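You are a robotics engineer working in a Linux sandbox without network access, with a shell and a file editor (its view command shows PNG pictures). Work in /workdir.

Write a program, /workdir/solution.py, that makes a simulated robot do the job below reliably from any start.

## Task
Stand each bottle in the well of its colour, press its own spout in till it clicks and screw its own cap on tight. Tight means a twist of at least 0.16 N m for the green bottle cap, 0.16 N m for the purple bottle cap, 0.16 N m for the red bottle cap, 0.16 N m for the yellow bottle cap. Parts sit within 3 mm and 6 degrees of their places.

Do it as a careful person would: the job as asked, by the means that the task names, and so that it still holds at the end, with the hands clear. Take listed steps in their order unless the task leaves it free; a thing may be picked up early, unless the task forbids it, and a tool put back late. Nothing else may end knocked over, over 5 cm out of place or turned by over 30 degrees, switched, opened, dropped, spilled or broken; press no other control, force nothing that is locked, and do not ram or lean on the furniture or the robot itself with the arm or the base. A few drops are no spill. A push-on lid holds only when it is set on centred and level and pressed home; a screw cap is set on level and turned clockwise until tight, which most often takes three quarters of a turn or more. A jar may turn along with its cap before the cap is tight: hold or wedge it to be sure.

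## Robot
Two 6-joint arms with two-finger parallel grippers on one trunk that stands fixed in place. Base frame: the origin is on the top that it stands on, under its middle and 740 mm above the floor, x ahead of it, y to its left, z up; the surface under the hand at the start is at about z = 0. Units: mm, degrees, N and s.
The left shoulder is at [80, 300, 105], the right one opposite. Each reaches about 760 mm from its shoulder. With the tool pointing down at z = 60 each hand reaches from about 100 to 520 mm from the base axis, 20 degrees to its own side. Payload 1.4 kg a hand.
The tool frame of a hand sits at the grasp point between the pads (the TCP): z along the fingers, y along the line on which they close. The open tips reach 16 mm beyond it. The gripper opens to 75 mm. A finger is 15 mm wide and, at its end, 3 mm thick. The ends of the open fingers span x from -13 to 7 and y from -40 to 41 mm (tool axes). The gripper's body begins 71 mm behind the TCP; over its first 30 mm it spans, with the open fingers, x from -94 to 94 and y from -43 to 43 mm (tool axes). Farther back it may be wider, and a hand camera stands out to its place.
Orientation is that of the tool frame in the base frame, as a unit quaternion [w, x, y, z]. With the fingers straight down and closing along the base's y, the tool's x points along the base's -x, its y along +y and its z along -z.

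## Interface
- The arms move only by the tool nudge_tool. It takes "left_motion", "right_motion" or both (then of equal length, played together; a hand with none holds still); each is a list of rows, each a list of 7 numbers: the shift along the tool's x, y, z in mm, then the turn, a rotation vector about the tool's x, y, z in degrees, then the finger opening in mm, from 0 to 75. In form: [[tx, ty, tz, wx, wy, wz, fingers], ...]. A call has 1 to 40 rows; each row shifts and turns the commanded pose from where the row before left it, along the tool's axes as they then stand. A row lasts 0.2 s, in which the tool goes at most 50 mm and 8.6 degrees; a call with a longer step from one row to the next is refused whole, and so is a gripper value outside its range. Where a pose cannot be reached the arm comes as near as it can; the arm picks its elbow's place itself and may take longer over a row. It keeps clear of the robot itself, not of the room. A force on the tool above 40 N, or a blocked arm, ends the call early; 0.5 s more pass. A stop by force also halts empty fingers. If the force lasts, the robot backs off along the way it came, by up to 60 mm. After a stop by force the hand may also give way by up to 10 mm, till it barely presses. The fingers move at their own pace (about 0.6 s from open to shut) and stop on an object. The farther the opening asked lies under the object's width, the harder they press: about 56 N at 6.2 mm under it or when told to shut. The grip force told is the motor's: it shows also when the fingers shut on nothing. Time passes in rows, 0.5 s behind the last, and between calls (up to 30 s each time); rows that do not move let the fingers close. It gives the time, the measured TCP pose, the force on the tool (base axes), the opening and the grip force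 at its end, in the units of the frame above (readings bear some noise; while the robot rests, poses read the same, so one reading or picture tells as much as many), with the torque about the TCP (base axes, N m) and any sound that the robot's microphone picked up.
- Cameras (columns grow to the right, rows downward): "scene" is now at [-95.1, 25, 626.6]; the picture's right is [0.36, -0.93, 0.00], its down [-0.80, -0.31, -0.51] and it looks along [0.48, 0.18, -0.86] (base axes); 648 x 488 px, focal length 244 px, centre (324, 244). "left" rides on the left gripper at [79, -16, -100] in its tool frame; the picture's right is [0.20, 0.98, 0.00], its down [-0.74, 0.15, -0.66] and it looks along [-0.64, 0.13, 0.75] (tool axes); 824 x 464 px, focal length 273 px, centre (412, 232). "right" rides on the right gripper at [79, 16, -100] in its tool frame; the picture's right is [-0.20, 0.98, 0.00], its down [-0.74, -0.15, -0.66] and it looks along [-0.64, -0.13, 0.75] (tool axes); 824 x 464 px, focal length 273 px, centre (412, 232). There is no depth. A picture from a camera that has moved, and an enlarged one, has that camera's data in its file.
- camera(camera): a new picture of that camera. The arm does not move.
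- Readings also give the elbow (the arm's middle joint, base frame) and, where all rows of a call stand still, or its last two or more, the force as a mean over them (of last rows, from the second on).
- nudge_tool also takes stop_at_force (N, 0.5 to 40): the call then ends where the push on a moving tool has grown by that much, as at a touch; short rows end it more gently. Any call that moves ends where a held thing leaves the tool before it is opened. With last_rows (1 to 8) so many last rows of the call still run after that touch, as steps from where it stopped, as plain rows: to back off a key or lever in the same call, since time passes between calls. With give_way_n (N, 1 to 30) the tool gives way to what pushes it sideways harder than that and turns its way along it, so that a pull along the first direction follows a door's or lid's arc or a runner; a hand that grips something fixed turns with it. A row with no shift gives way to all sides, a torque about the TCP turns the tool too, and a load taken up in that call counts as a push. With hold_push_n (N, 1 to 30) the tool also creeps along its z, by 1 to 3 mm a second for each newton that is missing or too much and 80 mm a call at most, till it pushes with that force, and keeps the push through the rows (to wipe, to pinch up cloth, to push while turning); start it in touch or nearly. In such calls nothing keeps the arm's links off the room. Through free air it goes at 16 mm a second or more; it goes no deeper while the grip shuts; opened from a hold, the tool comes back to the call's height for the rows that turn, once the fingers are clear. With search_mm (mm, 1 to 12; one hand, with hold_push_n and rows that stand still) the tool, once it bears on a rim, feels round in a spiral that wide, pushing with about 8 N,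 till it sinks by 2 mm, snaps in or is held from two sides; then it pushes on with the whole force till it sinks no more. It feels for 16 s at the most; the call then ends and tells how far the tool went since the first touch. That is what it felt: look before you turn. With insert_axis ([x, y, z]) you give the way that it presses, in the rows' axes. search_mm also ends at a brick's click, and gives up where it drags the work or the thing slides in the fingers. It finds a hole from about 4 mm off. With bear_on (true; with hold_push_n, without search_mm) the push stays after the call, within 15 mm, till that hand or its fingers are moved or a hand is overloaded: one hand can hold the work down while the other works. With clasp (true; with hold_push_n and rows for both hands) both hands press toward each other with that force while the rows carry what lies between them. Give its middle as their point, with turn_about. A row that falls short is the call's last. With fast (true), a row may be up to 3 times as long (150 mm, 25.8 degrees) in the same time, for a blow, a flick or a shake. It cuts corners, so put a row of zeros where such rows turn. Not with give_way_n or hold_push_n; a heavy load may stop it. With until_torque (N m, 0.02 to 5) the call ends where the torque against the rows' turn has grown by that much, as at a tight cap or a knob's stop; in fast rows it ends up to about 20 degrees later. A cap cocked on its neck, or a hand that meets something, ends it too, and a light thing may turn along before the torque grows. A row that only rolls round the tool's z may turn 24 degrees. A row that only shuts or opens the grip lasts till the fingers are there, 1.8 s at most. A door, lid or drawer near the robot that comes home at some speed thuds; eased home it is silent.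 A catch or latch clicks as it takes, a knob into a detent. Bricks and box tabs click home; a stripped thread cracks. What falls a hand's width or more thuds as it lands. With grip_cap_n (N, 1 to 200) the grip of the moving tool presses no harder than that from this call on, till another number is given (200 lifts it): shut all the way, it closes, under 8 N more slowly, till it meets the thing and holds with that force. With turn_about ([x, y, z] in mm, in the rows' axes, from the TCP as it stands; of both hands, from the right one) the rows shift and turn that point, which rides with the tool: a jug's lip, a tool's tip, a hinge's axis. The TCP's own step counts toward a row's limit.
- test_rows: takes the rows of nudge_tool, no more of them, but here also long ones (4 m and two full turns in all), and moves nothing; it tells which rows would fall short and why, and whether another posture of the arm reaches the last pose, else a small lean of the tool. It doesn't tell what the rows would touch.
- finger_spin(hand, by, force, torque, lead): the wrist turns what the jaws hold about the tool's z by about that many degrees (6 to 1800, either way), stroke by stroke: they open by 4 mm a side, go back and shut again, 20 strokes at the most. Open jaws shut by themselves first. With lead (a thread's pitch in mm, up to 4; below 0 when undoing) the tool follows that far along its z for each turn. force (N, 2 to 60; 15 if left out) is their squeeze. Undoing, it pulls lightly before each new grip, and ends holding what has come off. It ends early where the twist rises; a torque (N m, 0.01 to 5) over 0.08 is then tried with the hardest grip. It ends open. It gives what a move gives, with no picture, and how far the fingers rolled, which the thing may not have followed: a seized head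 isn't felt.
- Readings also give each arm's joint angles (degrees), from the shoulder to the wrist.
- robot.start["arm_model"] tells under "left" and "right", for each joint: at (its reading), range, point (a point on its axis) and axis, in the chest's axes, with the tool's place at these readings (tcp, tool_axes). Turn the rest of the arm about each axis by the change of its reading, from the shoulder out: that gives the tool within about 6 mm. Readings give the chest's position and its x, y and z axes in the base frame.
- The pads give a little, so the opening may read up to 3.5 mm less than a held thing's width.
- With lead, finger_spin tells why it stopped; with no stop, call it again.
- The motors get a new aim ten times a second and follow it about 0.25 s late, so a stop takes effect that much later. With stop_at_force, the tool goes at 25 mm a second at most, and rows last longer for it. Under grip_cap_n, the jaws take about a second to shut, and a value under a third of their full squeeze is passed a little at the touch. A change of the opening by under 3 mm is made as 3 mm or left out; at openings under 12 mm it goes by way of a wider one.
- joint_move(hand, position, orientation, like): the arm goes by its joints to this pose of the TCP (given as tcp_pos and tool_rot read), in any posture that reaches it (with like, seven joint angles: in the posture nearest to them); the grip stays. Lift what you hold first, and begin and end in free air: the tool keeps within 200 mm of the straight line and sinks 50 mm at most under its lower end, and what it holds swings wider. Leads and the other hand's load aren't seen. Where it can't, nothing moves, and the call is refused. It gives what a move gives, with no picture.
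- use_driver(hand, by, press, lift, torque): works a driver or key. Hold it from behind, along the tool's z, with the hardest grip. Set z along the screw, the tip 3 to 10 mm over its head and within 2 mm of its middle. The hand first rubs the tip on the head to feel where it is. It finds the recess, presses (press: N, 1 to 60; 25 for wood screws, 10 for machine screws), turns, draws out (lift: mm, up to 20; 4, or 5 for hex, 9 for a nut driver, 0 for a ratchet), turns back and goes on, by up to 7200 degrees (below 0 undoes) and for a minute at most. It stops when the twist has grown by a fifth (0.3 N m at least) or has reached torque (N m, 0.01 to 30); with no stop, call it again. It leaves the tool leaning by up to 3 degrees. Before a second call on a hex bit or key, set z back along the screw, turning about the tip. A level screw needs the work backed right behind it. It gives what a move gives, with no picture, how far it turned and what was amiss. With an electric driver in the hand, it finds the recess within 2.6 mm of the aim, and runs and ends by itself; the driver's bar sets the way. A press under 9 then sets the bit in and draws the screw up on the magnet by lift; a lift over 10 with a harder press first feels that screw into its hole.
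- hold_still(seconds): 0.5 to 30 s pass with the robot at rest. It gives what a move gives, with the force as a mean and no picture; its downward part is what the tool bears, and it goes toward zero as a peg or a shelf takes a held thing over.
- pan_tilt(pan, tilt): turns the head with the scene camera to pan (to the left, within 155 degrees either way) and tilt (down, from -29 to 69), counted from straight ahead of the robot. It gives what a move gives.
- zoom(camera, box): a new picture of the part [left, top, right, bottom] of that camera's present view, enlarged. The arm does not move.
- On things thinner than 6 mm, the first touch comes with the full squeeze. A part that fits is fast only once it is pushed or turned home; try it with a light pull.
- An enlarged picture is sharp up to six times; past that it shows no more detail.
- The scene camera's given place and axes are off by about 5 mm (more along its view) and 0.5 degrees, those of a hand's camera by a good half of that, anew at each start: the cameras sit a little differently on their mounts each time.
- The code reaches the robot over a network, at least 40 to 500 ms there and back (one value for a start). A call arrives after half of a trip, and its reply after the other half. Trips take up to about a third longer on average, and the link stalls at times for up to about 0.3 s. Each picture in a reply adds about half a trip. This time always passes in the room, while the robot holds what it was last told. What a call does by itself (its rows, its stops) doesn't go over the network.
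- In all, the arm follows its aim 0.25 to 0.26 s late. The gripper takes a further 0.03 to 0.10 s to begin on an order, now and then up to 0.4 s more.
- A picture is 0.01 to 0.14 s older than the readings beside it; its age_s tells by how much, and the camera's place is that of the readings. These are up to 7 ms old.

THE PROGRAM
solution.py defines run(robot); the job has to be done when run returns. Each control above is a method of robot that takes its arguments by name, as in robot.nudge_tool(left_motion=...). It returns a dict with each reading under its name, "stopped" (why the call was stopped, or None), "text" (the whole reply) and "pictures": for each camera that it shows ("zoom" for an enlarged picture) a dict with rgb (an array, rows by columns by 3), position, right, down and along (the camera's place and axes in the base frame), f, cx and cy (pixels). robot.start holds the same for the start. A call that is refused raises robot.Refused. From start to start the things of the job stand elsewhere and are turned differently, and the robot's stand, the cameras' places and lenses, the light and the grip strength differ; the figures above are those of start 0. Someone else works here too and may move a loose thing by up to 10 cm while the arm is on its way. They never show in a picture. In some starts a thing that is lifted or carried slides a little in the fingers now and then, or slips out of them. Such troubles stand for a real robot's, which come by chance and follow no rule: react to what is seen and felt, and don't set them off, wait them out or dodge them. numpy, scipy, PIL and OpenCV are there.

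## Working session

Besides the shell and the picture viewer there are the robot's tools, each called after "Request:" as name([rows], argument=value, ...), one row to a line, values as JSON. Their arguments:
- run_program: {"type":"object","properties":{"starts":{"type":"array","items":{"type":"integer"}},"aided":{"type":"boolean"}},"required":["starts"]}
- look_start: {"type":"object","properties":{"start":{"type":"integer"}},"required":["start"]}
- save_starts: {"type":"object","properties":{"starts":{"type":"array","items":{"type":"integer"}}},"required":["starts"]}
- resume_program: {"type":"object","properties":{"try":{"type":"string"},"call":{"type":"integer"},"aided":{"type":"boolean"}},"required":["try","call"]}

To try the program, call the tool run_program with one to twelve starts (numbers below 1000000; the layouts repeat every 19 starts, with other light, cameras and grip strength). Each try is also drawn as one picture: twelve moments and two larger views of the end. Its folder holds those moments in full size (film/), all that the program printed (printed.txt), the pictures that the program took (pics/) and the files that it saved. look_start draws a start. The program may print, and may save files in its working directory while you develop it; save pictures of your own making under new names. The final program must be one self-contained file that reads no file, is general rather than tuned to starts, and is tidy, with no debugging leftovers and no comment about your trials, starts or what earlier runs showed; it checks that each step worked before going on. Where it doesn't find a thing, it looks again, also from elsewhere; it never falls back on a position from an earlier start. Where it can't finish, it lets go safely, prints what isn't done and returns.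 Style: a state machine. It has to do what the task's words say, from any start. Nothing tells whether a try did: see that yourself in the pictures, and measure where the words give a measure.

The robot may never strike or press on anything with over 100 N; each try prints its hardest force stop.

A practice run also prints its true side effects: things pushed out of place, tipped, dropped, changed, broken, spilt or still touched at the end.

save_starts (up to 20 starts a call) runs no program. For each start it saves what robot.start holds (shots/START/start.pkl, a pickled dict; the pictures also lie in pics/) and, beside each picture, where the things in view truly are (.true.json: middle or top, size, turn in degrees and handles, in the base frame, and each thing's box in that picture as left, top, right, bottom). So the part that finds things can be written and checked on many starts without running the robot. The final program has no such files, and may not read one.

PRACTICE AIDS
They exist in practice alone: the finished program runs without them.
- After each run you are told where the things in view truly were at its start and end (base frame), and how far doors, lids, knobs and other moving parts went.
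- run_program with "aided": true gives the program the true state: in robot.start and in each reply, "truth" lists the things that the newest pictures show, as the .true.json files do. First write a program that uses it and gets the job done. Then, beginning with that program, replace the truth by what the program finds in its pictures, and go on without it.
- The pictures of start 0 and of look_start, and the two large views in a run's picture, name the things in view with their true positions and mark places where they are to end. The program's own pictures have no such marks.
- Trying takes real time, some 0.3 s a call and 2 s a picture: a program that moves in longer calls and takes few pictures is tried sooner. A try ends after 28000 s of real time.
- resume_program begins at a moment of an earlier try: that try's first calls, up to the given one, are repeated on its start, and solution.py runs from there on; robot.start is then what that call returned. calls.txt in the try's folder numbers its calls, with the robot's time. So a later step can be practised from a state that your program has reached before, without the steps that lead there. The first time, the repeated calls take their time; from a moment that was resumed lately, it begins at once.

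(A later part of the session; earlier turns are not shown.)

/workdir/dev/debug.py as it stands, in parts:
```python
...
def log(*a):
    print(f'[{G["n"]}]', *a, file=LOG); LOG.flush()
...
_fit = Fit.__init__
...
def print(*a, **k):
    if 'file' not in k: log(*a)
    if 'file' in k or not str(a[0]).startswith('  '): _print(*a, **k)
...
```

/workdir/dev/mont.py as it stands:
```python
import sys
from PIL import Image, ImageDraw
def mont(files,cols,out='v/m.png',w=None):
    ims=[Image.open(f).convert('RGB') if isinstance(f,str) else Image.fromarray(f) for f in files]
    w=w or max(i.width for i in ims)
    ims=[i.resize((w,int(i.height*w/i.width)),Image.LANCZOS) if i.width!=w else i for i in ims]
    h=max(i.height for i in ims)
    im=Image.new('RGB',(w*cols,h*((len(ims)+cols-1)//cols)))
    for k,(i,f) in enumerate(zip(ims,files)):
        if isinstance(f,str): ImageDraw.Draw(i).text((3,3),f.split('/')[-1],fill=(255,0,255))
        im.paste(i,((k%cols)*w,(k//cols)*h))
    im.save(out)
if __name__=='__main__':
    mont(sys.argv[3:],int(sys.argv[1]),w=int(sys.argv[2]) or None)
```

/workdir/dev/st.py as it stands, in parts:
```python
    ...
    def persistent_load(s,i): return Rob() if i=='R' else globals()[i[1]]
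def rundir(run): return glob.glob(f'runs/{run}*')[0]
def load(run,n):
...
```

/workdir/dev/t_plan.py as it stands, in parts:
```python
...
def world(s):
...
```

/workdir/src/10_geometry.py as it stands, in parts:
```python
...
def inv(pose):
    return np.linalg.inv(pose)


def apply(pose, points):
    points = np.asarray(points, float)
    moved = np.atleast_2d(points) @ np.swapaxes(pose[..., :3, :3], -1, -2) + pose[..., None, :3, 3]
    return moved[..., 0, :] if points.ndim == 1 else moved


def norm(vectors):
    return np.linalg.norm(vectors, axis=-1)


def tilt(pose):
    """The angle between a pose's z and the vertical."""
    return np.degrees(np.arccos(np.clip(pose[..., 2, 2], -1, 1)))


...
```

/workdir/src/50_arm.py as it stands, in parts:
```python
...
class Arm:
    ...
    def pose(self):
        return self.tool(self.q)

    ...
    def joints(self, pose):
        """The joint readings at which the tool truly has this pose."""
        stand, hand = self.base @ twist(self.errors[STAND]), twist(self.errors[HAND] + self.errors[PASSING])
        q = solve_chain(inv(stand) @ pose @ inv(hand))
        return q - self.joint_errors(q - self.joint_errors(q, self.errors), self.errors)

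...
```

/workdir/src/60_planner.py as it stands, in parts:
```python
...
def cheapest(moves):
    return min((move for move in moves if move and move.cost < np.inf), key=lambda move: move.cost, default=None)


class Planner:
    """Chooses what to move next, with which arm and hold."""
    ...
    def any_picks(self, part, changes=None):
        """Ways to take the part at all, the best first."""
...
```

View /workdir/v/m.png

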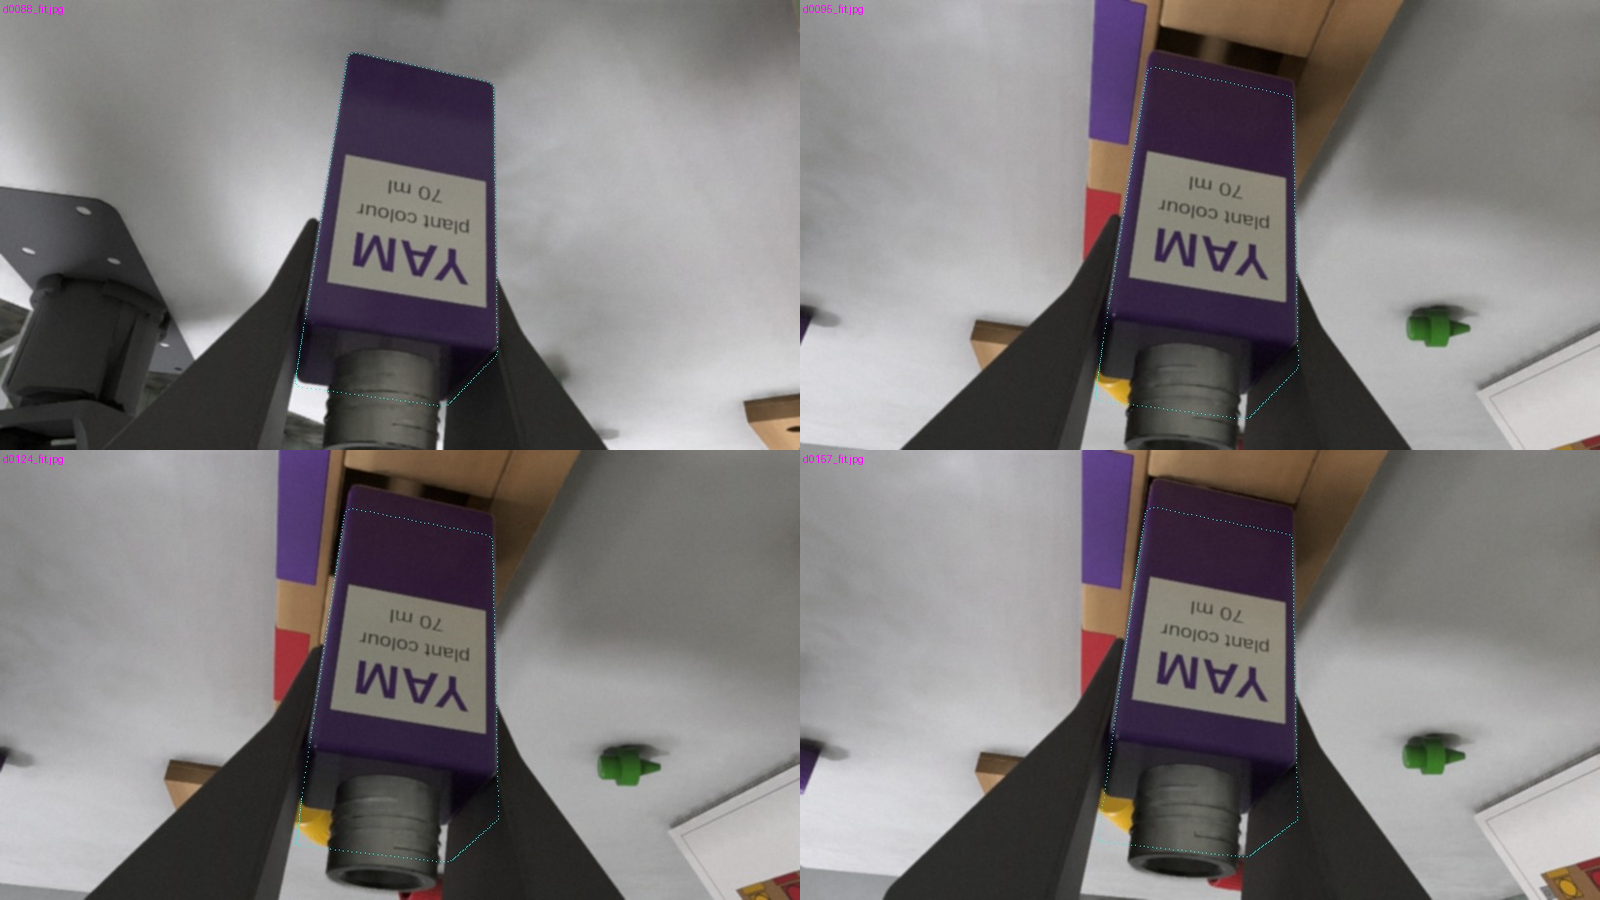

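```bash
cd /workdir && awk -F'[][]' '$2>=615 && $2<=725' runs/025_start24/log.txt | grep -v changed | cut -c1-130 | sed -E 's/([0-9]\.[0-9])[0-9]+/\1/g' | head -42; ls runs/025_start24 | grep -E "^d0(6[1-9]|7[0-2])" | tr '\n' ' '; grep -n "does not go in" runs/025_start28/log.txt
```

```text
[615] fit [ 0.8 -0.9  7.2  0.2  0.4 -0.1] [1.3 1.5 0.7] rack:0.4 board:0.6 green bottle:0.3 purple bottle:0.2 red bottle:0.3 
[615] == approach purple cap right  cost 4.9 w32 o46.0 pitch 50 t=0 cpu=231
[618] fit [ 0.8  0.5  0.1  0.1 -0.1 -0.1] [0.6 0.5 0.5] rack:0.2 green bottle:0.3 purple bottle:0.3 red bottle:0.9 purple cap:
[621] fit [ 0.4  0.1 -0.1  0.1 -0.  -0.1] [0.6 0.7 0.5] rack:0.7 green bottle:0.5 purple cap:0.8
[621] == grasp purple cap right  cost 4.9 w32 o46.0 pitch 50 t=0 cpu=233
[634] fit [-0. -0. -0.  0. -0.  0.] [0. 0. 0.] purple cap:0.4[0.3 0.1 0.2]
[634] == carry t=0 cpu=233
[635] == fit t=1312 cpu=233
[639] fit [-0.5 -0.5 -0.   0.   0.1  0. ] [0.5 0.5 0.1] rack:0.5 green bottle:0.4 red bottle:0.5 yellow bottle:0.6 red cap:0.8
[640] fit [-0.  0. -0. -0. -0. -0.] [0. 0. 0.] purple cap:0.4[ 4.2 -0.2  8. ]
[645] fit [-0.4  0.9  0.2 -0.1  0.2  0.1] [0.5 0.5 0.1] rack:0.4 board:0.6 green bottle:0.4 purple bottle:0.2 red bottle:0.5 
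[648]   in 0 23.1 [ 0.2 -0.6 23. ] [0.5, 1.7, 0.2]
[649]   in 0 11.0 [ 1.3 -1.  16.9] [1.0, 1.1, 1.8]
[650]   wiggled [ 0.8 -1.1 16.8] [-0.7, 0.1, 1.1]
[656]   in -2.5 20.9 [ 1.7 -0.6 18.3] [0.8, 0.6, 0.2]
[657]   in -2.5 6.3 [ 4.2 -0.6 16.7] [-0.8, 5.6, 4.4]
[658]   wiggled [ 2.8 -0.6 16.7] [-0.7, -1.2, 1.7]
[664]   in 2.5 21.5 [-3.1  0.5 20.6] [-0.6, 2.6, 0.6]
[665]   in 2.5 8.5 [-0.5  0.  16.4] [0.1, 1.7, 2.5]
[666]   wiggled [-0.9 -0.2 16.4] [-0.2, -0.7, 0.9]
[668] fit [ 0.   0.3  0.2 -0.   0.2  0. ] [0.5 0.5 0.1] rack:0.4 board:0.7 green bottle:0.4 red bottle:0.5 yellow bottle:0.4 
[669] fit [-0.  0. -0. -0. -0. -0.] [0. 0. 0.] purple cap:0.5[ 0.4 -0.1  1.1]
[674] fit [-0.2  0.3 -0.  -0.   0.1  0. ] [0.5 0.5 0.1] rack:0.4 board:0.6 green bottle:0.4 red bottle:0.5 yellow bottle:0.5 
[678]   in 0 23.0 [ 0.6  0.7 23.1] [0.9, 1.5, 0.4]
[679]   in 0 11.0 [ 1.7 -0.3 16.7] [0.1, 1.4, 2.3]
[680]   wiggled [ 1.9 -0.8 16.7] [0.0, -1.5, 0.4]
[686]   in -4.5 22.5 [ 4.9 -1.  20.7] [0.6, 1.2, 1.6]
[687]   in -4.5 8.6 [ 7.6 -0.7 16.1] [-0.2, 2.6, 4.2]
[688]   wiggled [ 6.4 -1.1 16. ] [-0.4, 1.3, 3.1]
[694]   in 4.5 21.8 [-2.8  0.4 29.2] [-0.9, -3.2, 0.6]
[695]   wiggled [-3.2  0.6 29.2] [0.1, 0.2, 1.0]
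[698] fit [ 0.1  0.1  0.2 -0.   0.   0. ] [0.5 0.5 0.1] rack:0.4 board:0.6 green bottle:0.4 red bottle:0.5 yellow bottle:0.5 
[699] fit [ 0.  0. -0. -0.  0. -0.] [0. 0. 0.] purple cap:0.5[-0.6 -0.   0.2]
[703] fit [ 0.7 -0.1  0.  -0.1 -0.  -0.1] [0.5 0.5 0.1] rack:0.4 board:0.6 green bottle:0.4 red bottle:0.5 yellow bottle:0.5 
[706]   in -1.5 22.9 [ 1.7 -0.6 23.6] [-0.6, 1.3, 0.2]
[707]   in -1.5 11.5 [ 2.9 -0.2 17.1] [0.4, 3.1, 1.7]
[708]   wiggled [ 3.  -0.2 16.7] [0.5, -1.7, 0.3]
[714]   in 1.5 22.9 [-2.4  1.2 24.5] [0.8, 0.7, 1.0]
[715]   in 1.5 12.5 [-1.1  0.5 17.2] [1.0, 2.5, 1.4]
[716]   wiggled [-0.4 -0.3 16.7] [0.3, -0.7, 1.1]
[722]   in -6.5 21.5 [ 6.6 -0.9 19.3] [-0.9, 2.6, -0.1]
[723]   in -6.5 7.3 [ 8.5 -1.5 16.4] [0.1, 0.5, 3.4]
d0613_fit.jpg d0615_fit.jpg d0618_fit.jpg d0621_fit.jpg d0634_fit.jpg d0639_fit.jpg d0640_fit.jpg d0645_fit.jpg d0668_fit.jpg d0669_fit.jpg d0674_fit.jpg d0698_fit.jpg d0699_fit.jpg d0703_fit.jpg d0728_fit.jpg 198:[412] fit: the yellow spout does not go in
```

```bash
cd /workdir && n=$(ls runs/025_start28 | grep -E "^d0(3[0-9]|4[01])" | tr '\n' ' '); echo $n; awk -F'[][]' '$2>=290 && $2<=360' runs/025_start28/log.txt | grep -v changed | cut -c1-130 | sed -E 's/([0-9]\.[0-9])[0-9]+/\1/g' | head -30; python dev/mont.py 3 600 runs/025_start24/d0{621,634,640,669,699,703}_fit.jpg
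```

```text
d0300_fit.jpg d0312_fit.jpg d0314_fit.jpg d0317_fit.jpg d0320_fit.jpg d0334_fit.jpg d0337_fit.jpg d0338_fit.jpg d0341_fit.jpg d0364_fit.jpg d0365_fit.jpg d0367_fit.jpg d0385_fit.jpg d0386_fit.jpg d0389_fit.jpg d0416_fit.jpg
[291]   in 0 -0.2 [ 0.1 -0.5  0.8] [-0.7, 0.5, 0.0]
[292]   home [ 2.  -0.6  0.7] [-0.7, 0.4, 2.3]
[296] fit [-0.   1.2  0.2  0.1  0.   0.1] [0.4 0.5 0.4] rack:0.4 green bottle:0.3 purple bottle:0.5 red bottle:0.4
[296] fit [ 0.  0.  0.  0. -0.  0.] [0. 0. 0.] purple spout:0.9
[296]   inspect purple spout 0.6 0.3 1.3
[296] == press t=0 cpu=86
[299] fit [-0.7 -0.  -0.3  0.   0.1 -0.3] [0.4 0.4 0.3] rack:0.5 green bottle:0.4 purple bottle:0.3 red bottle:0.5 purple cap:
[300] fit [-0.3  0.2 -0.4 -0.1  0.  -0.1] [0.4 0.4 0.4] rack:0.7 green bottle:0.4 purple bottle:0.3 red bottle:0.9 purple cap:
[300] fit [ 0.  0. -0.  0. -0.  0.] [0. 0. 0.] purple spout:0.9
[300]   inspect purple spout 0.9 0.0 2.6
[309] SOUND heard snap
[309]   press 24 [-0.9, 0.2, 22.0] [-2.2 -0.3 -3.3]
[312] fit [-0.2  1.1 -0.2  0.   0.   0.1] [0.4 0.4 0.4] rack:0.7 green bottle:0.4 purple bottle:0.4 red bottle:0.9 purple cap:
[312] fit [ 0.  0. -0.  0. -0.  0.] [0. 0. 0.] purple spout:0.9
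[312]   inspect purple spout 0.9 0.0 2.0
[312] == choose t=0 cpu=87
[314] fit [-2.6 -0.4 12.7  0.1  0.1 -0.1] [1.3 1.4 1.1] rack:0.4 board:0.7 green bottle:0.3 purple bottle:0.4 red bottle:0.3 
[314] == approach yellow spout left  cost 10.3 w20.4 o34.4 pitch 72 t=0 cpu=88
[317] fit [0.5 0.5 0.3 0.  0.1 0.1] [0.3 0.3 0.3] rack:0.3 green bottle:0.2 purple bottle:0.3 red bottle:0.4 yellow bottle:0.4
[320] fit [0.1 0.2 0.2 0.  0.  0. ] [0.5 0.5 0.5] rack:0.4 red bottle:0.4
[320] == grasp yellow spout left  cost 10.9 w20.4 o34.4 pitch 72 t=0 cpu=89
[334] fit [-0.  0.  0. -0.  0. -0.] [0. 0. 0.] yellow spout:0.4[ 0.9 -0.2 -2.9]
[334] == carry t=0 cpu=89
[335] == fit t=669 cpu=90
[337] fit [ 0.2 -0.3  1.2  0.   0.1 -0. ] [0.4 0.4 0.4] rack:0.4 green bottle:0.2 purple bottle:0.4 red bottle:0.4 purple cap:
[338] fit [ 0. -0. -0.  0. -0.  0.] [0. 0. 0.] yellow spout:0.6[-0.9  0.   2.3]
[341] fit [ 0.4 -0.2  0.6 -0.   0.1 -0.1] [0.4 0.4 0.4] rack:0.4 green bottle:0.2 purple bottle:0.4 red bottle:0.4 purple cap:
[343]   in 0 -0.1 [ 0.5 -0.2  4.5] [-0.2, -0.7, 2.3]
[344]   wiggled [-0.3  0.8  4.3] [-1.6, 1.2, 1.9]
[350]   in -2.5 0.0 [2.6 2.  5.2] [-0.5, 0.5, 1.0]
```

View /workdir/v/m.png

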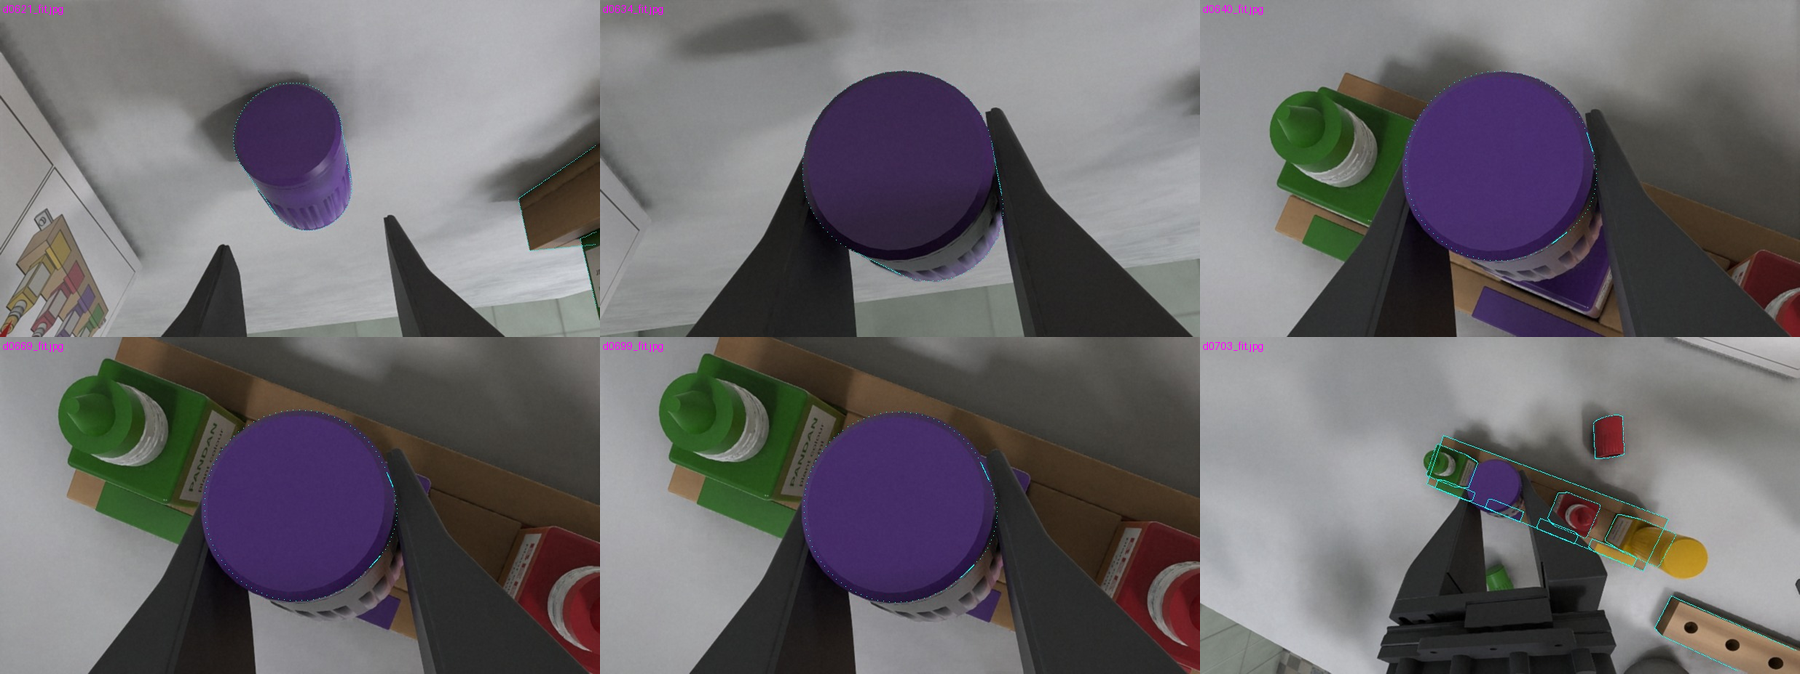

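```bash
cd /workdir && for d in runs/025_* runs/023_*; do grep -E "^\[[0-9]+\] fit .*(bottle|cap|spout):[0-9.]+\[" $d/log.txt | sed -E 's/fit \[[^]]*\] \[[^]]*\]//' | python3 -c "
import sys,re
out=[]
for l in sys.stdin:
    m=re.match(r'\[(\d+)\]\s+(\w+ \w+):([\d.]+)\[(.*)\]',l)
    if not m: continue
    v=[float(x) for x in m[4].split()]
    if sum(x*x for x in v)>2.6**2: out.append(f'{m[1]}:{m[2][0]}{m[2].split()[1][0]}:{m[3]}:{v}')
print('$d'[5:],' '.join(out).replace(', ',','))
"; done; grep -l -i "slipped" runs/02*/log.txt
```

```text
025_start21 
025_start23 109:gb:0.59:[-0.1,0.0,2.6]
025_start24 105:rb:0.62:[0.4,0.1,-2.7] 147:yb:0.72:[1.4,-0.5,-2.5] 183:gb:0.61:[0.7,0.0,-3.1] 409:gs:0.24:[-2.4,0.3,-2.1] 640:pc:0.48:[4.2,-0.2,8.0] 764:pc:0.49:[-1.0,0.1,2.9] 946:gc:0.63:[5.5,-1.5,1.1]
025_start26 296:ps:0.26:[-2.6,0.3,-1.2] 359:ys:0.67:[0.5,-0.0,3.5]
025_start27 60:ps:0.55:[-0.5,0.0,2.7] 95:pb:0.52:[-2.8,0.2,-3.6] 124:pb:0.46:[0.1,-0.5,-4.0] 431:ys:0.87:[6.8,0.8,-0.0] 732:gc:0.46:[3.2,-0.1,2.3] 928:pc:0.25:[1.4,1.9,-3.0] 966:pc:0.64:[7.6,-0.7,-0.4] 997:pc:0.45:[1.5,-0.0,-2.9] 1131:rc:0.57:[-3.8,0.4,5.1]
025_start28 60:gb:0.60:[0.0,0.1,-3.9] 102:yb:0.70:[-0.8,0.3,-3.8] 149:rb:0.67:[-0.8,0.6,-2.7] 198:pb:0.78:[1.6,2.0,-5.7] 205:pb:0.91:[-4.3,-0.3,-3.9] 231:pb:0.97:[2.6,0.1,-1.4] 334:ys:0.41:[0.9,-0.2,-2.9] 504:gs:0.45:[-1.1,0.3,4.4]
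025_start30 152:gb:0.67:[1.6,1.8,-6.9]
025_start33 287:gs:0.64:[0.8,0.1,5.1] 368:ps:0.23:[-2.2,0.3,-1.6] 416:ys:0.61:[-0.1,0.1,-3.8]
025_start34 308:gs:0.25:[-2.1,0.3,-1.6] 556:pc:0.45:[0.8,0.6,-2.8] 772:yc:0.46:[5.8,-0.9,-3.1] 778:yc:0.35:[1.6,-0.0,3.5] 867:gc:0.28:[1.9,2.6,0.0] 869:gc:0.71:[9.1,-0.4,-1.3]
025_start35 164:pb:0.53:[0.1,0.1,-3.5] 211:yb:0.64:[1.8,-0.5,-3.1] 337:ps:0.45:[2.9,-0.2,-1.8] 730:pc:0.53:[0.8,-0.3,-2.6]
025_start36 59:gb:0.61:[0.6,0.3,-4.3] 296:gs:0.40:[2.7,0.0,-1.4]
025_start37 
023_start0 106:pc:0.27:[-0.5,-0.2,5.1] 183:gb:0.62:[1.8,-0.1,-2.3] 762:pc:0.47:[-2.0,0.5,-3.7]
023_start1 189:pb:0.22:[5.2,-0.1,-0.1] 401:gs:0.26:[-2.3,0.1,-2.3] 580:gc:0.58:[-0.9,0.2,2.5] 883:pc:0.51:[-1.7,-0.5,-4.5]
023_start16 207:gs:0.64:[3.7,0.1,-1.0] 243:gb:0.61:[0.4,0.2,-2.6] 283:pb:0.53:[0.5,0.2,-2.8] 335:yb:0.77:[2.4,-0.7,-4.5] 542:gs:0.15:[-1.9,-0.1,1.9] 798:rc:0.57:[0.8,0.3,-2.6]
023_start3 386:gs:0.71:[-2.1,-0.2,2.1] 388:gs:0.69:[1.5,0.1,-3.3] 424:gs:0.36:[-2.2,-0.2,1.7] 502:ps:0.58:[-1.6,0.4,-2.6] 533:ps:0.66:[-2.0,0.0,3.3] 688:yc:0.56:[-1.9,-0.6,-4.5] 871:gc:0.44:[3.9,0.1,7.3]
```

```bash
cd /workdir && cat > dev/pairs.py <<'E'
import sys,re,glob,subprocess
files=[]
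for a in sys.argv[1:]:
    run,n=a.split(':');d=glob.glob(f'runs/{run}')[0]
    ns=[int(m[1]) for l in open(d+'/log.txt') if (m:=re.match(r'\[(\d+)\] fit .*(bottle|cap|spout):[0-9.]+\[',l))]
    i=ns.index(int(n));files+=[f'{d}/d{k:04d}_fit.jpg' for k in ns[i-1:i+1]]
subprocess.run(['python','dev/mont.py','4','480',*files])
E
python dev/pairs.py 025_start24:946 025_start27:431 025_start27:966 025_start28:205 025_start34:772 025_start34:869 025_start27:1131 023_start3:871
```

```text
(no output)
```

View /workdir/v/m.png

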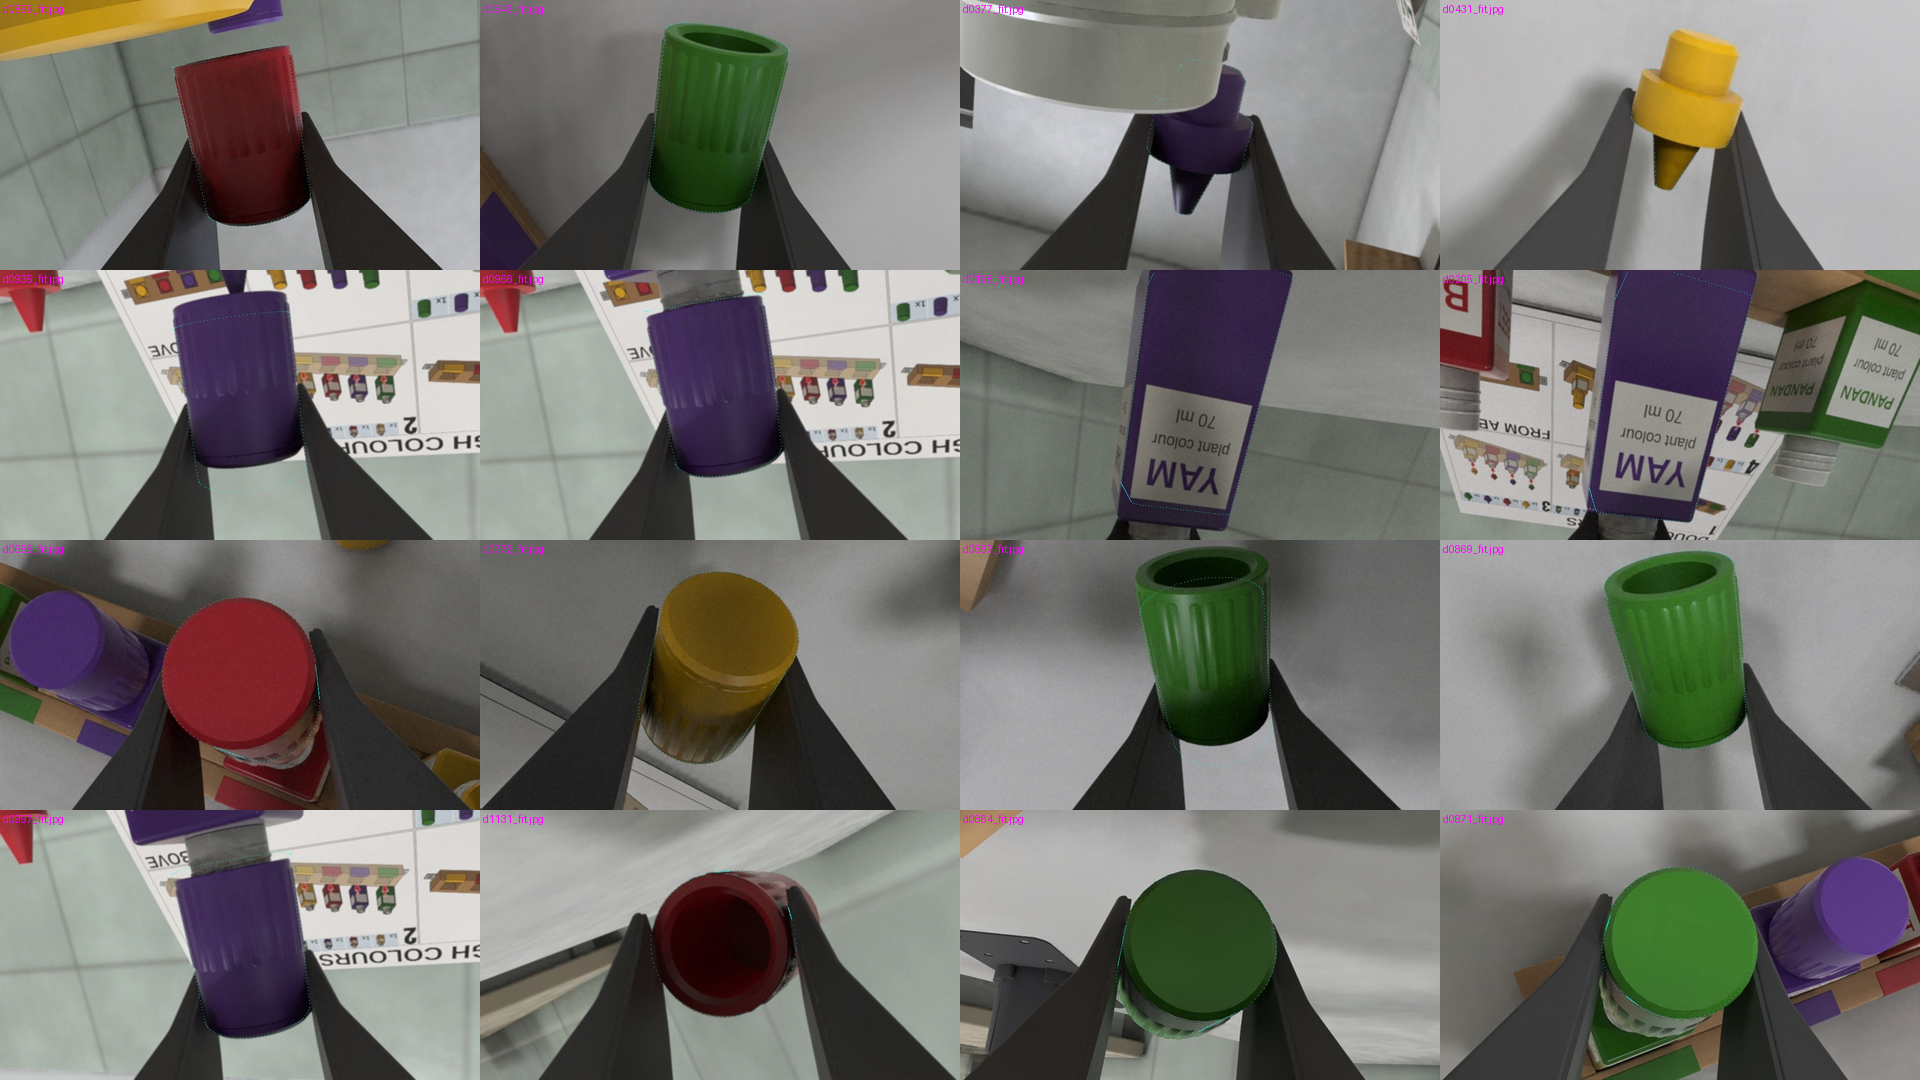

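```bash
cd /workdir && awk -F'[][]' '$2>=343 && $2<=420' runs/025_start28/log.txt | grep -E "  in|wiggled|spout:[0-9.]+\[|==" | sed -E 's/([0-9]\.[0-9])[0-9]+/\1/g; s/fit \[[^]]*\] \[[^]]*\]//' | cut -c1-70 | paste - - | head -16; python dev/mont.py 3 600 runs/025_start28/d0{320,334,338,365,386,416}_fit.jpg
```

```text
[343]   in 0 -0.1 [ 0.5 -0.2  4.5] [-0.2, -0.7, 2.3]	[344]   wiggled [-0.3  0.8  4.3] [-1.6, 1.2, 1.9]
[350]   in -2.5 0.0 [2.6 2.  5.2] [-0.5, 0.5, 1.0]	[351]   wiggled [1.9 2.4 5.1] [-0.6, 0.9, 0.9]
[357]   in 2.5 -0.8 [-1.5 -2.2  9. ] [-0.3, -0.3, 2.7]	[358]   wiggled [-2.4 -2.3  5. ] [-0.3, 0.8, 0.8]
[359]   in 2.5 -5 [-1.6 -2.6  4.6] [-1.4, 0.7, 3.4]	[360]   wiggled [-2.4 -1.7  4.4] [0.0, 1.4, 1.4]
[365]  yellow spout:0.6[ 0.8 -0.  -1.9]	[369]   in 0 0.1 [0.  0.4 4.5] [-0.4, 1.7, 1.6]
[370]   wiggled [0.2 0.5 4.5] [-0.2, 0.3, 2.1]	[372]   in -4.5 0.1 [4.7 1.9 8.9] [-0.4, -0.9, 2.4]
[373]   wiggled [5.  3.2 8.8] [0.0, 0.5, 1.0]	[379]   in 4.5 -1.2 [-4.8 -2.5  8.7] [0.5, -0.8, 3.1]
[380]   wiggled [-4.8 -2.5  5.4] [0.1, -0.3, -0.9]	[381]   in 4.5 -5 [-4.5 -3.5  4.5] [-0.8, 0.0, 1.9]
[382]   wiggled [-4.2 -2.7  4.7] [0.3, 1.3, 1.1]	[386]  yellow spout:0.6[0.  0.1 0.4]
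[395]   in -1.5 -1.2 [ 2.3 -0.1  8.8] [-0.5, -0.2, 2.2]	[396]   wiggled [1.5 1.3 5.5] [0.1, 0.6, 0.4]
[397]   in -1.5 -5 [ 2.  -0.   5.1] [-1.0, 0.7, 2.3]	[398]   wiggled [1.5 1.6 5.3] [-0.3, 0.3, 1.1]
[404]   in 1.5 -0.3 [-1.3 -1.3  4.5] [-0.1, 1.6, 1.8]	[405]   wiggled [-0.7 -1.7  4.2] [-1.1, 1.1, 1.2]
[411]   in -6.5 0.0 [6.3 2.9 9.1] [-0.8, 2.4, 3.5]	[412]   wiggled [5.8 2.8 9.3] [-0.4, 0.3, 1.5]
[412] == recover t=834 cpu=92	[414] == carry t=837 cpu=95
[415] == lay_down t=848 cpu=96	[416]  yellow spout:0.5[ 0.7 -0.1 -1.5]
```

View /workdir/v/m.png

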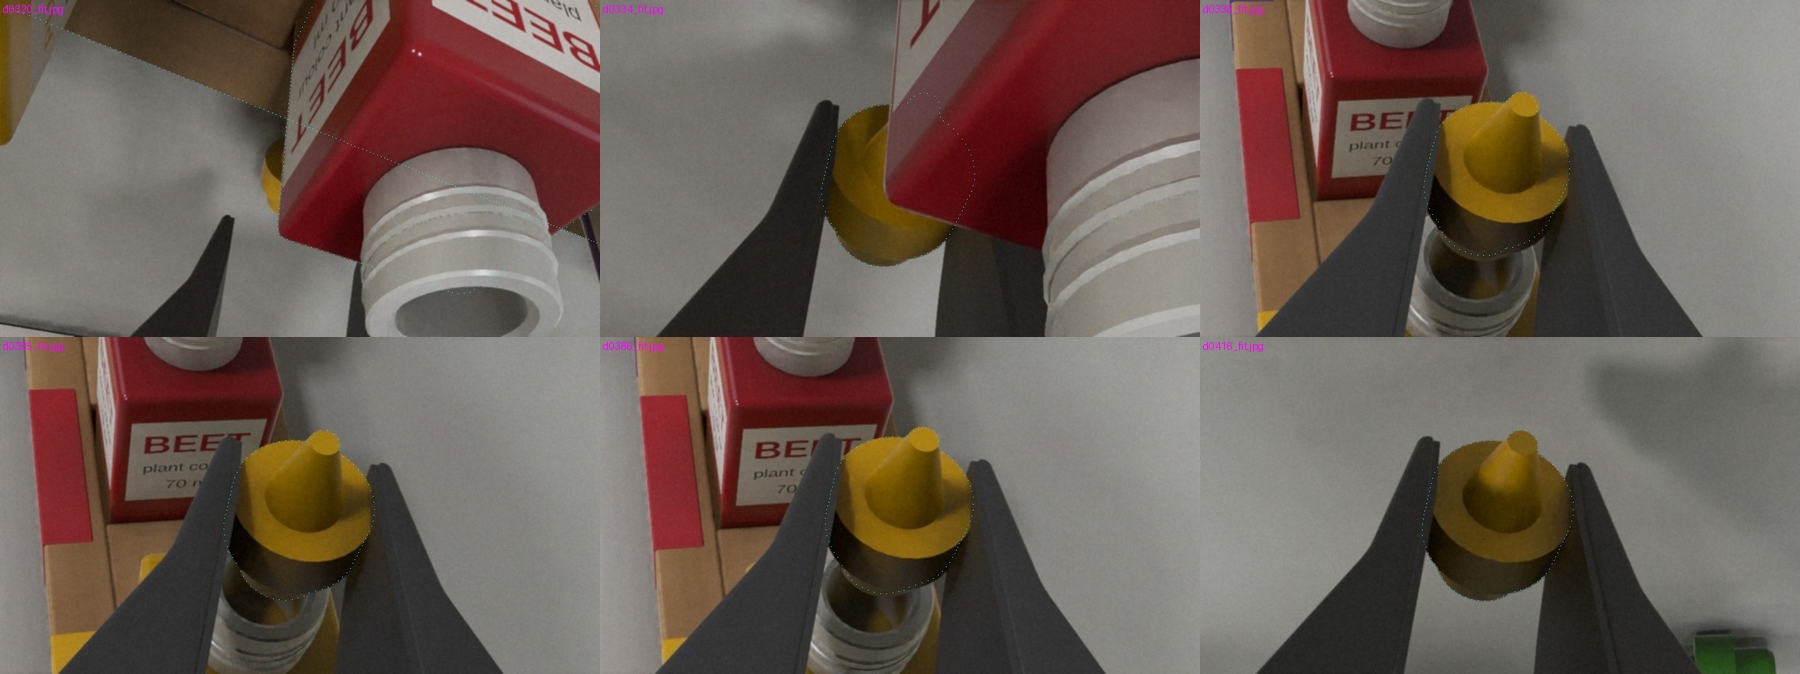

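```bash
cd /workdir && cat dev/t_plan.py | head -40; cat dev/lib.py
```

```text
exec(open('dev/lib.py').read())
import os
class Rob:
    def __init__(s,n): s.start=pickle.load(open(f'shots/{n}/start.pkl','rb'))
def setq(a,q):
    M=a.base@chain(np.array(q,float))[3];a.reply={a.side+'_tcp_pos':M[:3,3],a.side+'_tool_rot':np.roll(Rotation.from_matrix(M[:3,:3]).as_quat(),1),a.side+'_grip_width':75};a.aim=a.reading=M
def world(s):
    f=f'data/w{s}.pkl';d=pickle.load(open(f'data/m{s}.pkl','rb'))
    if not os.path.exists(f):
        p=stitch(d['tiles']);v=View(p,white_of(d['full']['rgb']),camera_pose(p));w=World();w.find_fixtures(v);w.update(v)
        e=np.median([p.middle-d['truth'][tname(p)]['centre'] for p in w.parts.values() if p.pose is not None and tname(p) in d['truth']],0)
        P={t.name:shift(-e[0],-e[1])@t.pose for t in w.things()}
        P.update({p.name:tpose(p,d['truth'][tname(p)]) for p in w.parts.values() if tname(p) in d['truth']});pickle.dump(P,open(f,'wb'))
    P=pickle.load(open(f,'rb'));w=World()
    for t in (w.rack,w.board,w.leaflet,*w.parts.values()): t.pose=P.get(t.name)
    w.wells={c:shift(x,0,WELL_FLOOR) for c,x in zip(COLOURS,WELL_X)}
    r=Rob(s);arms=[Arm(r,h) for h in('left','right')]
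    for a in arms: setq(a,[58*a.sign,-20,12,82,0,0])
    return w,arms
if __name__=='__main__':
  for s in map(int,sys.argv[1:]):
    t0=time.time();w,arms=world(s);out=[]
    for kind,z in(('bottle',0),('spout',NECK_TOP-PLUG_LENGTH+3),('cap',CAP_SEAT+8)):
        todo=[w.parts[kind,c] for c in COLOURS]
        while todo:
            R=[]
            for p in todo:
                T=w.rack.pose@w.wells[p.colour]@shift(z=z)
                for a,o in(arms,arms[::-1]):
                    sp=Space(w,a,o,[p]+[w.parts[k,p.colour] for k in('bottle','spout')]*0);H=HOLDS[kind]
                    A=hold_costs(sp,p.pose,H)[0].min(1)
                    sp=Space(w,a,o,[p]+[w.parts['bottle',p.colour]]*(kind=='spout'));B=hold_costs(sp,T,H)[0].min(1)
                    C=A+B+[h.cost for h in H];i=C.argmin();R.append((C[i],p,a.side[0],H[i],T,A.min()))
            c,p,side,h,T,_=min(R,key=lambda r:r[0])
            out.append(f'{p.colour[0]}{kind[0]}:{side}{h.lean}{"n"*(h.width==23)}/{c:.0f}' if c<99 else f'{p.colour[0]}{kind[0]}:STAGE({min(r[5] for r in R if r[1] is p):.0f})')
            p.pose=T;todo.remove(p)
    print(s,f'{time.time()-t0:.0f}s',' '.join(out))
import glob,pickle,sys,time,json
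for f in sorted(glob.glob('/workdir/src/[0-9]*.py')): exec(compile(open(f).read(),f,'exec'))
sys.path.insert(0,'/workdir/dev')
from mont import mont
np.set_printoptions(precision=1,suppress=True,linewidth=170)
def draw(v,things,poses=None):
    im=np.clip(v.rgb,0,255).astype(np.uint8)
    for k,t in enumerate(things):
        M=t.pose if poses is None else poses[k]
        if M is None: continue
        for pieces,_ in t.faces:
            P,_=outline(v,[apply(M,p) for p in pieces])
            for p in v.project(P)[0]: cv2.circle(im,tuple(np.round(p).astype(int)),0,(0,255,255))
    return im
def tname(p): return p.name.replace('cap','bottle cap')
def tpose(p,t):
    c=t['centre'];h=p.shape.height
    if t['tilt']>45: return shift(c[0],c[1],p.shape.radius+t['foot_top_z'][0])@turn(Z,t['yaw']+180)@turn(Y,90)@shift(z=-h/2)
    return shift(c[0],c[1],t['foot_top_z'][0])@turn(Z,t['yaw'])
```

```bash
cd /workdir && cat > dev/t_reach.py <<'E'
exec(open('dev/t_plan.py').read().split("if __name__")[0])
for s in (map(int,sys.argv[1:]) if sys.argv[1:] else range(19)):
    w,arms=world(s)
    for a in arms: a.calibrated=True
    pl=Planner(w,arms);out=[]
    for p in w.parts.values():
        if p.pose is None: out.append(p.name+' None');continue
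        d=min(norm((p.middle-a.base[:3,3])[:2]) for a in arms)
        if d<560: continue
        m=cheapest(pl.any_picks(p))
        out.append(f'{p.colour[0]}{p.kind[0]} d{d:.0f} '+(f'c{m.cost:.0f} w{m.hold.width} el{m.arm.joints(m.tool)[2]:.0f} pitch{tilt(m.tool)-90:.0f}' if m else 'NONE'))
    R=inv(w.rack.pose)
    print(s,'rack',w.rack.pose[:2,3],'leaf',None if w.leaflet.pose is None else apply(R@w.leaflet.pose,[0,0,0])[:2],'bases',apply(R,[60,300,0])[:2],apply(R,[60,-300,0])[:2],'|','; '.join(out))
E
python dev/t_reach.py
```

```text
0 rack [417.3 151. ] leaf [-106.5 -214.8] bases [-149.   357.3] [-571.2  -68.9] | gb d568 c2 w36 el-30 pitch50; yb d676 c5 w23 el-35 pitch30
1 rack [416.8 150.5] leaf [  19.3 -248.8] bases [-148.6  357.2] [-570.5  -69.5] | gb d583 c4 w23 el-33 pitch50
2 rack [ 381.5 -256.7] leaf [  10.7 -221.4] bases [ 621.2 -165.7] [196.5 258.2] | rc d648 c7 w44 el-52 pitch45; yc d726 c6 w32 el-62 pitch34; ps d628 c4 w20.4 el-58 pitch50; rs d687 c7 w20.4 el-51 pitch38
3 rack [450.6 184.9] leaf [  73.1 -236.5] bases [-195.6  357.2] [-618.9  -68.1] | yb d641 c3 w36 el-45 pitch30
4 rack [451.5 186.1] leaf [   0.1 -235.9] bases [-193.5  358.9] [-621.  -62.] | pb d616 c2 w36 el-45 pitch40; yb d773 NONE
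5 rack [310.7  45. ] leaf [ -12.3 -259.8] bases [  2.1 357.6] [-421.   -67.8] | 
6 rack [415.4 149.2] leaf [ -93.5 -215.2] bases [-144.7  357.9] [-568.9  -66.4] | 
7 rack [451.4 185. ] leaf [  52.1 -234. ] bases [-195.8  357.9] [-619.6  -66.9] | rb d593 c2 w36 el-31 pitch40; yb d720 c5 w23 el-50 pitch20
8 rack [ 378.  -112.2] leaf [   7.  -255.3] bases [516.6 -65.2] [ 91.1 357.9] | rc d695 c7 w32 el-50 pitch38; rs d640 c4 w20.4 el-51 pitch40
9 rack [451.1 186.7] leaf [  65.1 -223.3] bases [-192.  359.] [-621.5  -60. ] | pb d706 c2 w36 el-59 pitch30; rb d631 c2 w36 el-45 pitch40; yb d603 c1 w36 el-38 pitch50
10 rack [416. 150.] leaf [  64.2 -229.9] bases [-147.   357.2] [-569.6  -68.7] | gb d564 c1 w36 el-49 pitch60; pb d589 c2 w36 el-44 pitch50
11 rack [451.  184.9] leaf [ -74.9 -178.4] bases [-196.2  357.3] [-619.1  -68.3] | gb d655 c2 w36 el-55 pitch40; pb d730 c5 w23 el-49 pitch20
12 rack [380.3 114.8] leaf [ -16.4 -237.2] bases [-95.8 357.4] [-519.8  -67.2] | gb d569 c1 w36 el-50 pitch60; pb d584 c3 w36 el-30 pitch50
13 rack [450.6 185.3] leaf [  92.  -259.5] bases [-195.6  357.1] [-619.3  -67.7] | pb d599 c2 w36 el-43 pitch50
14 rack [ 381.4 -112.6] leaf [   9.1 -247.6] bases [518.9 -64.8] [ 94.9 359.7] | gc d706 c11 w44 el-58 pitch35; rc d667 c5 w44 el-48 pitch40; yc d615 c4 w32 el-46 pitch40
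15 rack [381.9 116.1] leaf [ -30.  -254.7] bases [-96.8 357.9] [-522.   -65.5] | yb d691 c2 w36 el-46 pitch30
16 rack [288.5 349.9] leaf [ -87.3 -195.5] bases [-49.8 228.5] [-649.8  228.7] | 
17 rack [415.6 149.7] leaf [  58.2 -234.1] bases [-144.6  357.9] [-569.5  -65.7] | 
18 rack [450.2 185.2] leaf [  20.2 -219.8] bases [-197.   355.8] [-618.6  -71.1] | pb d627 c2 w36 el-34 pitch40
```

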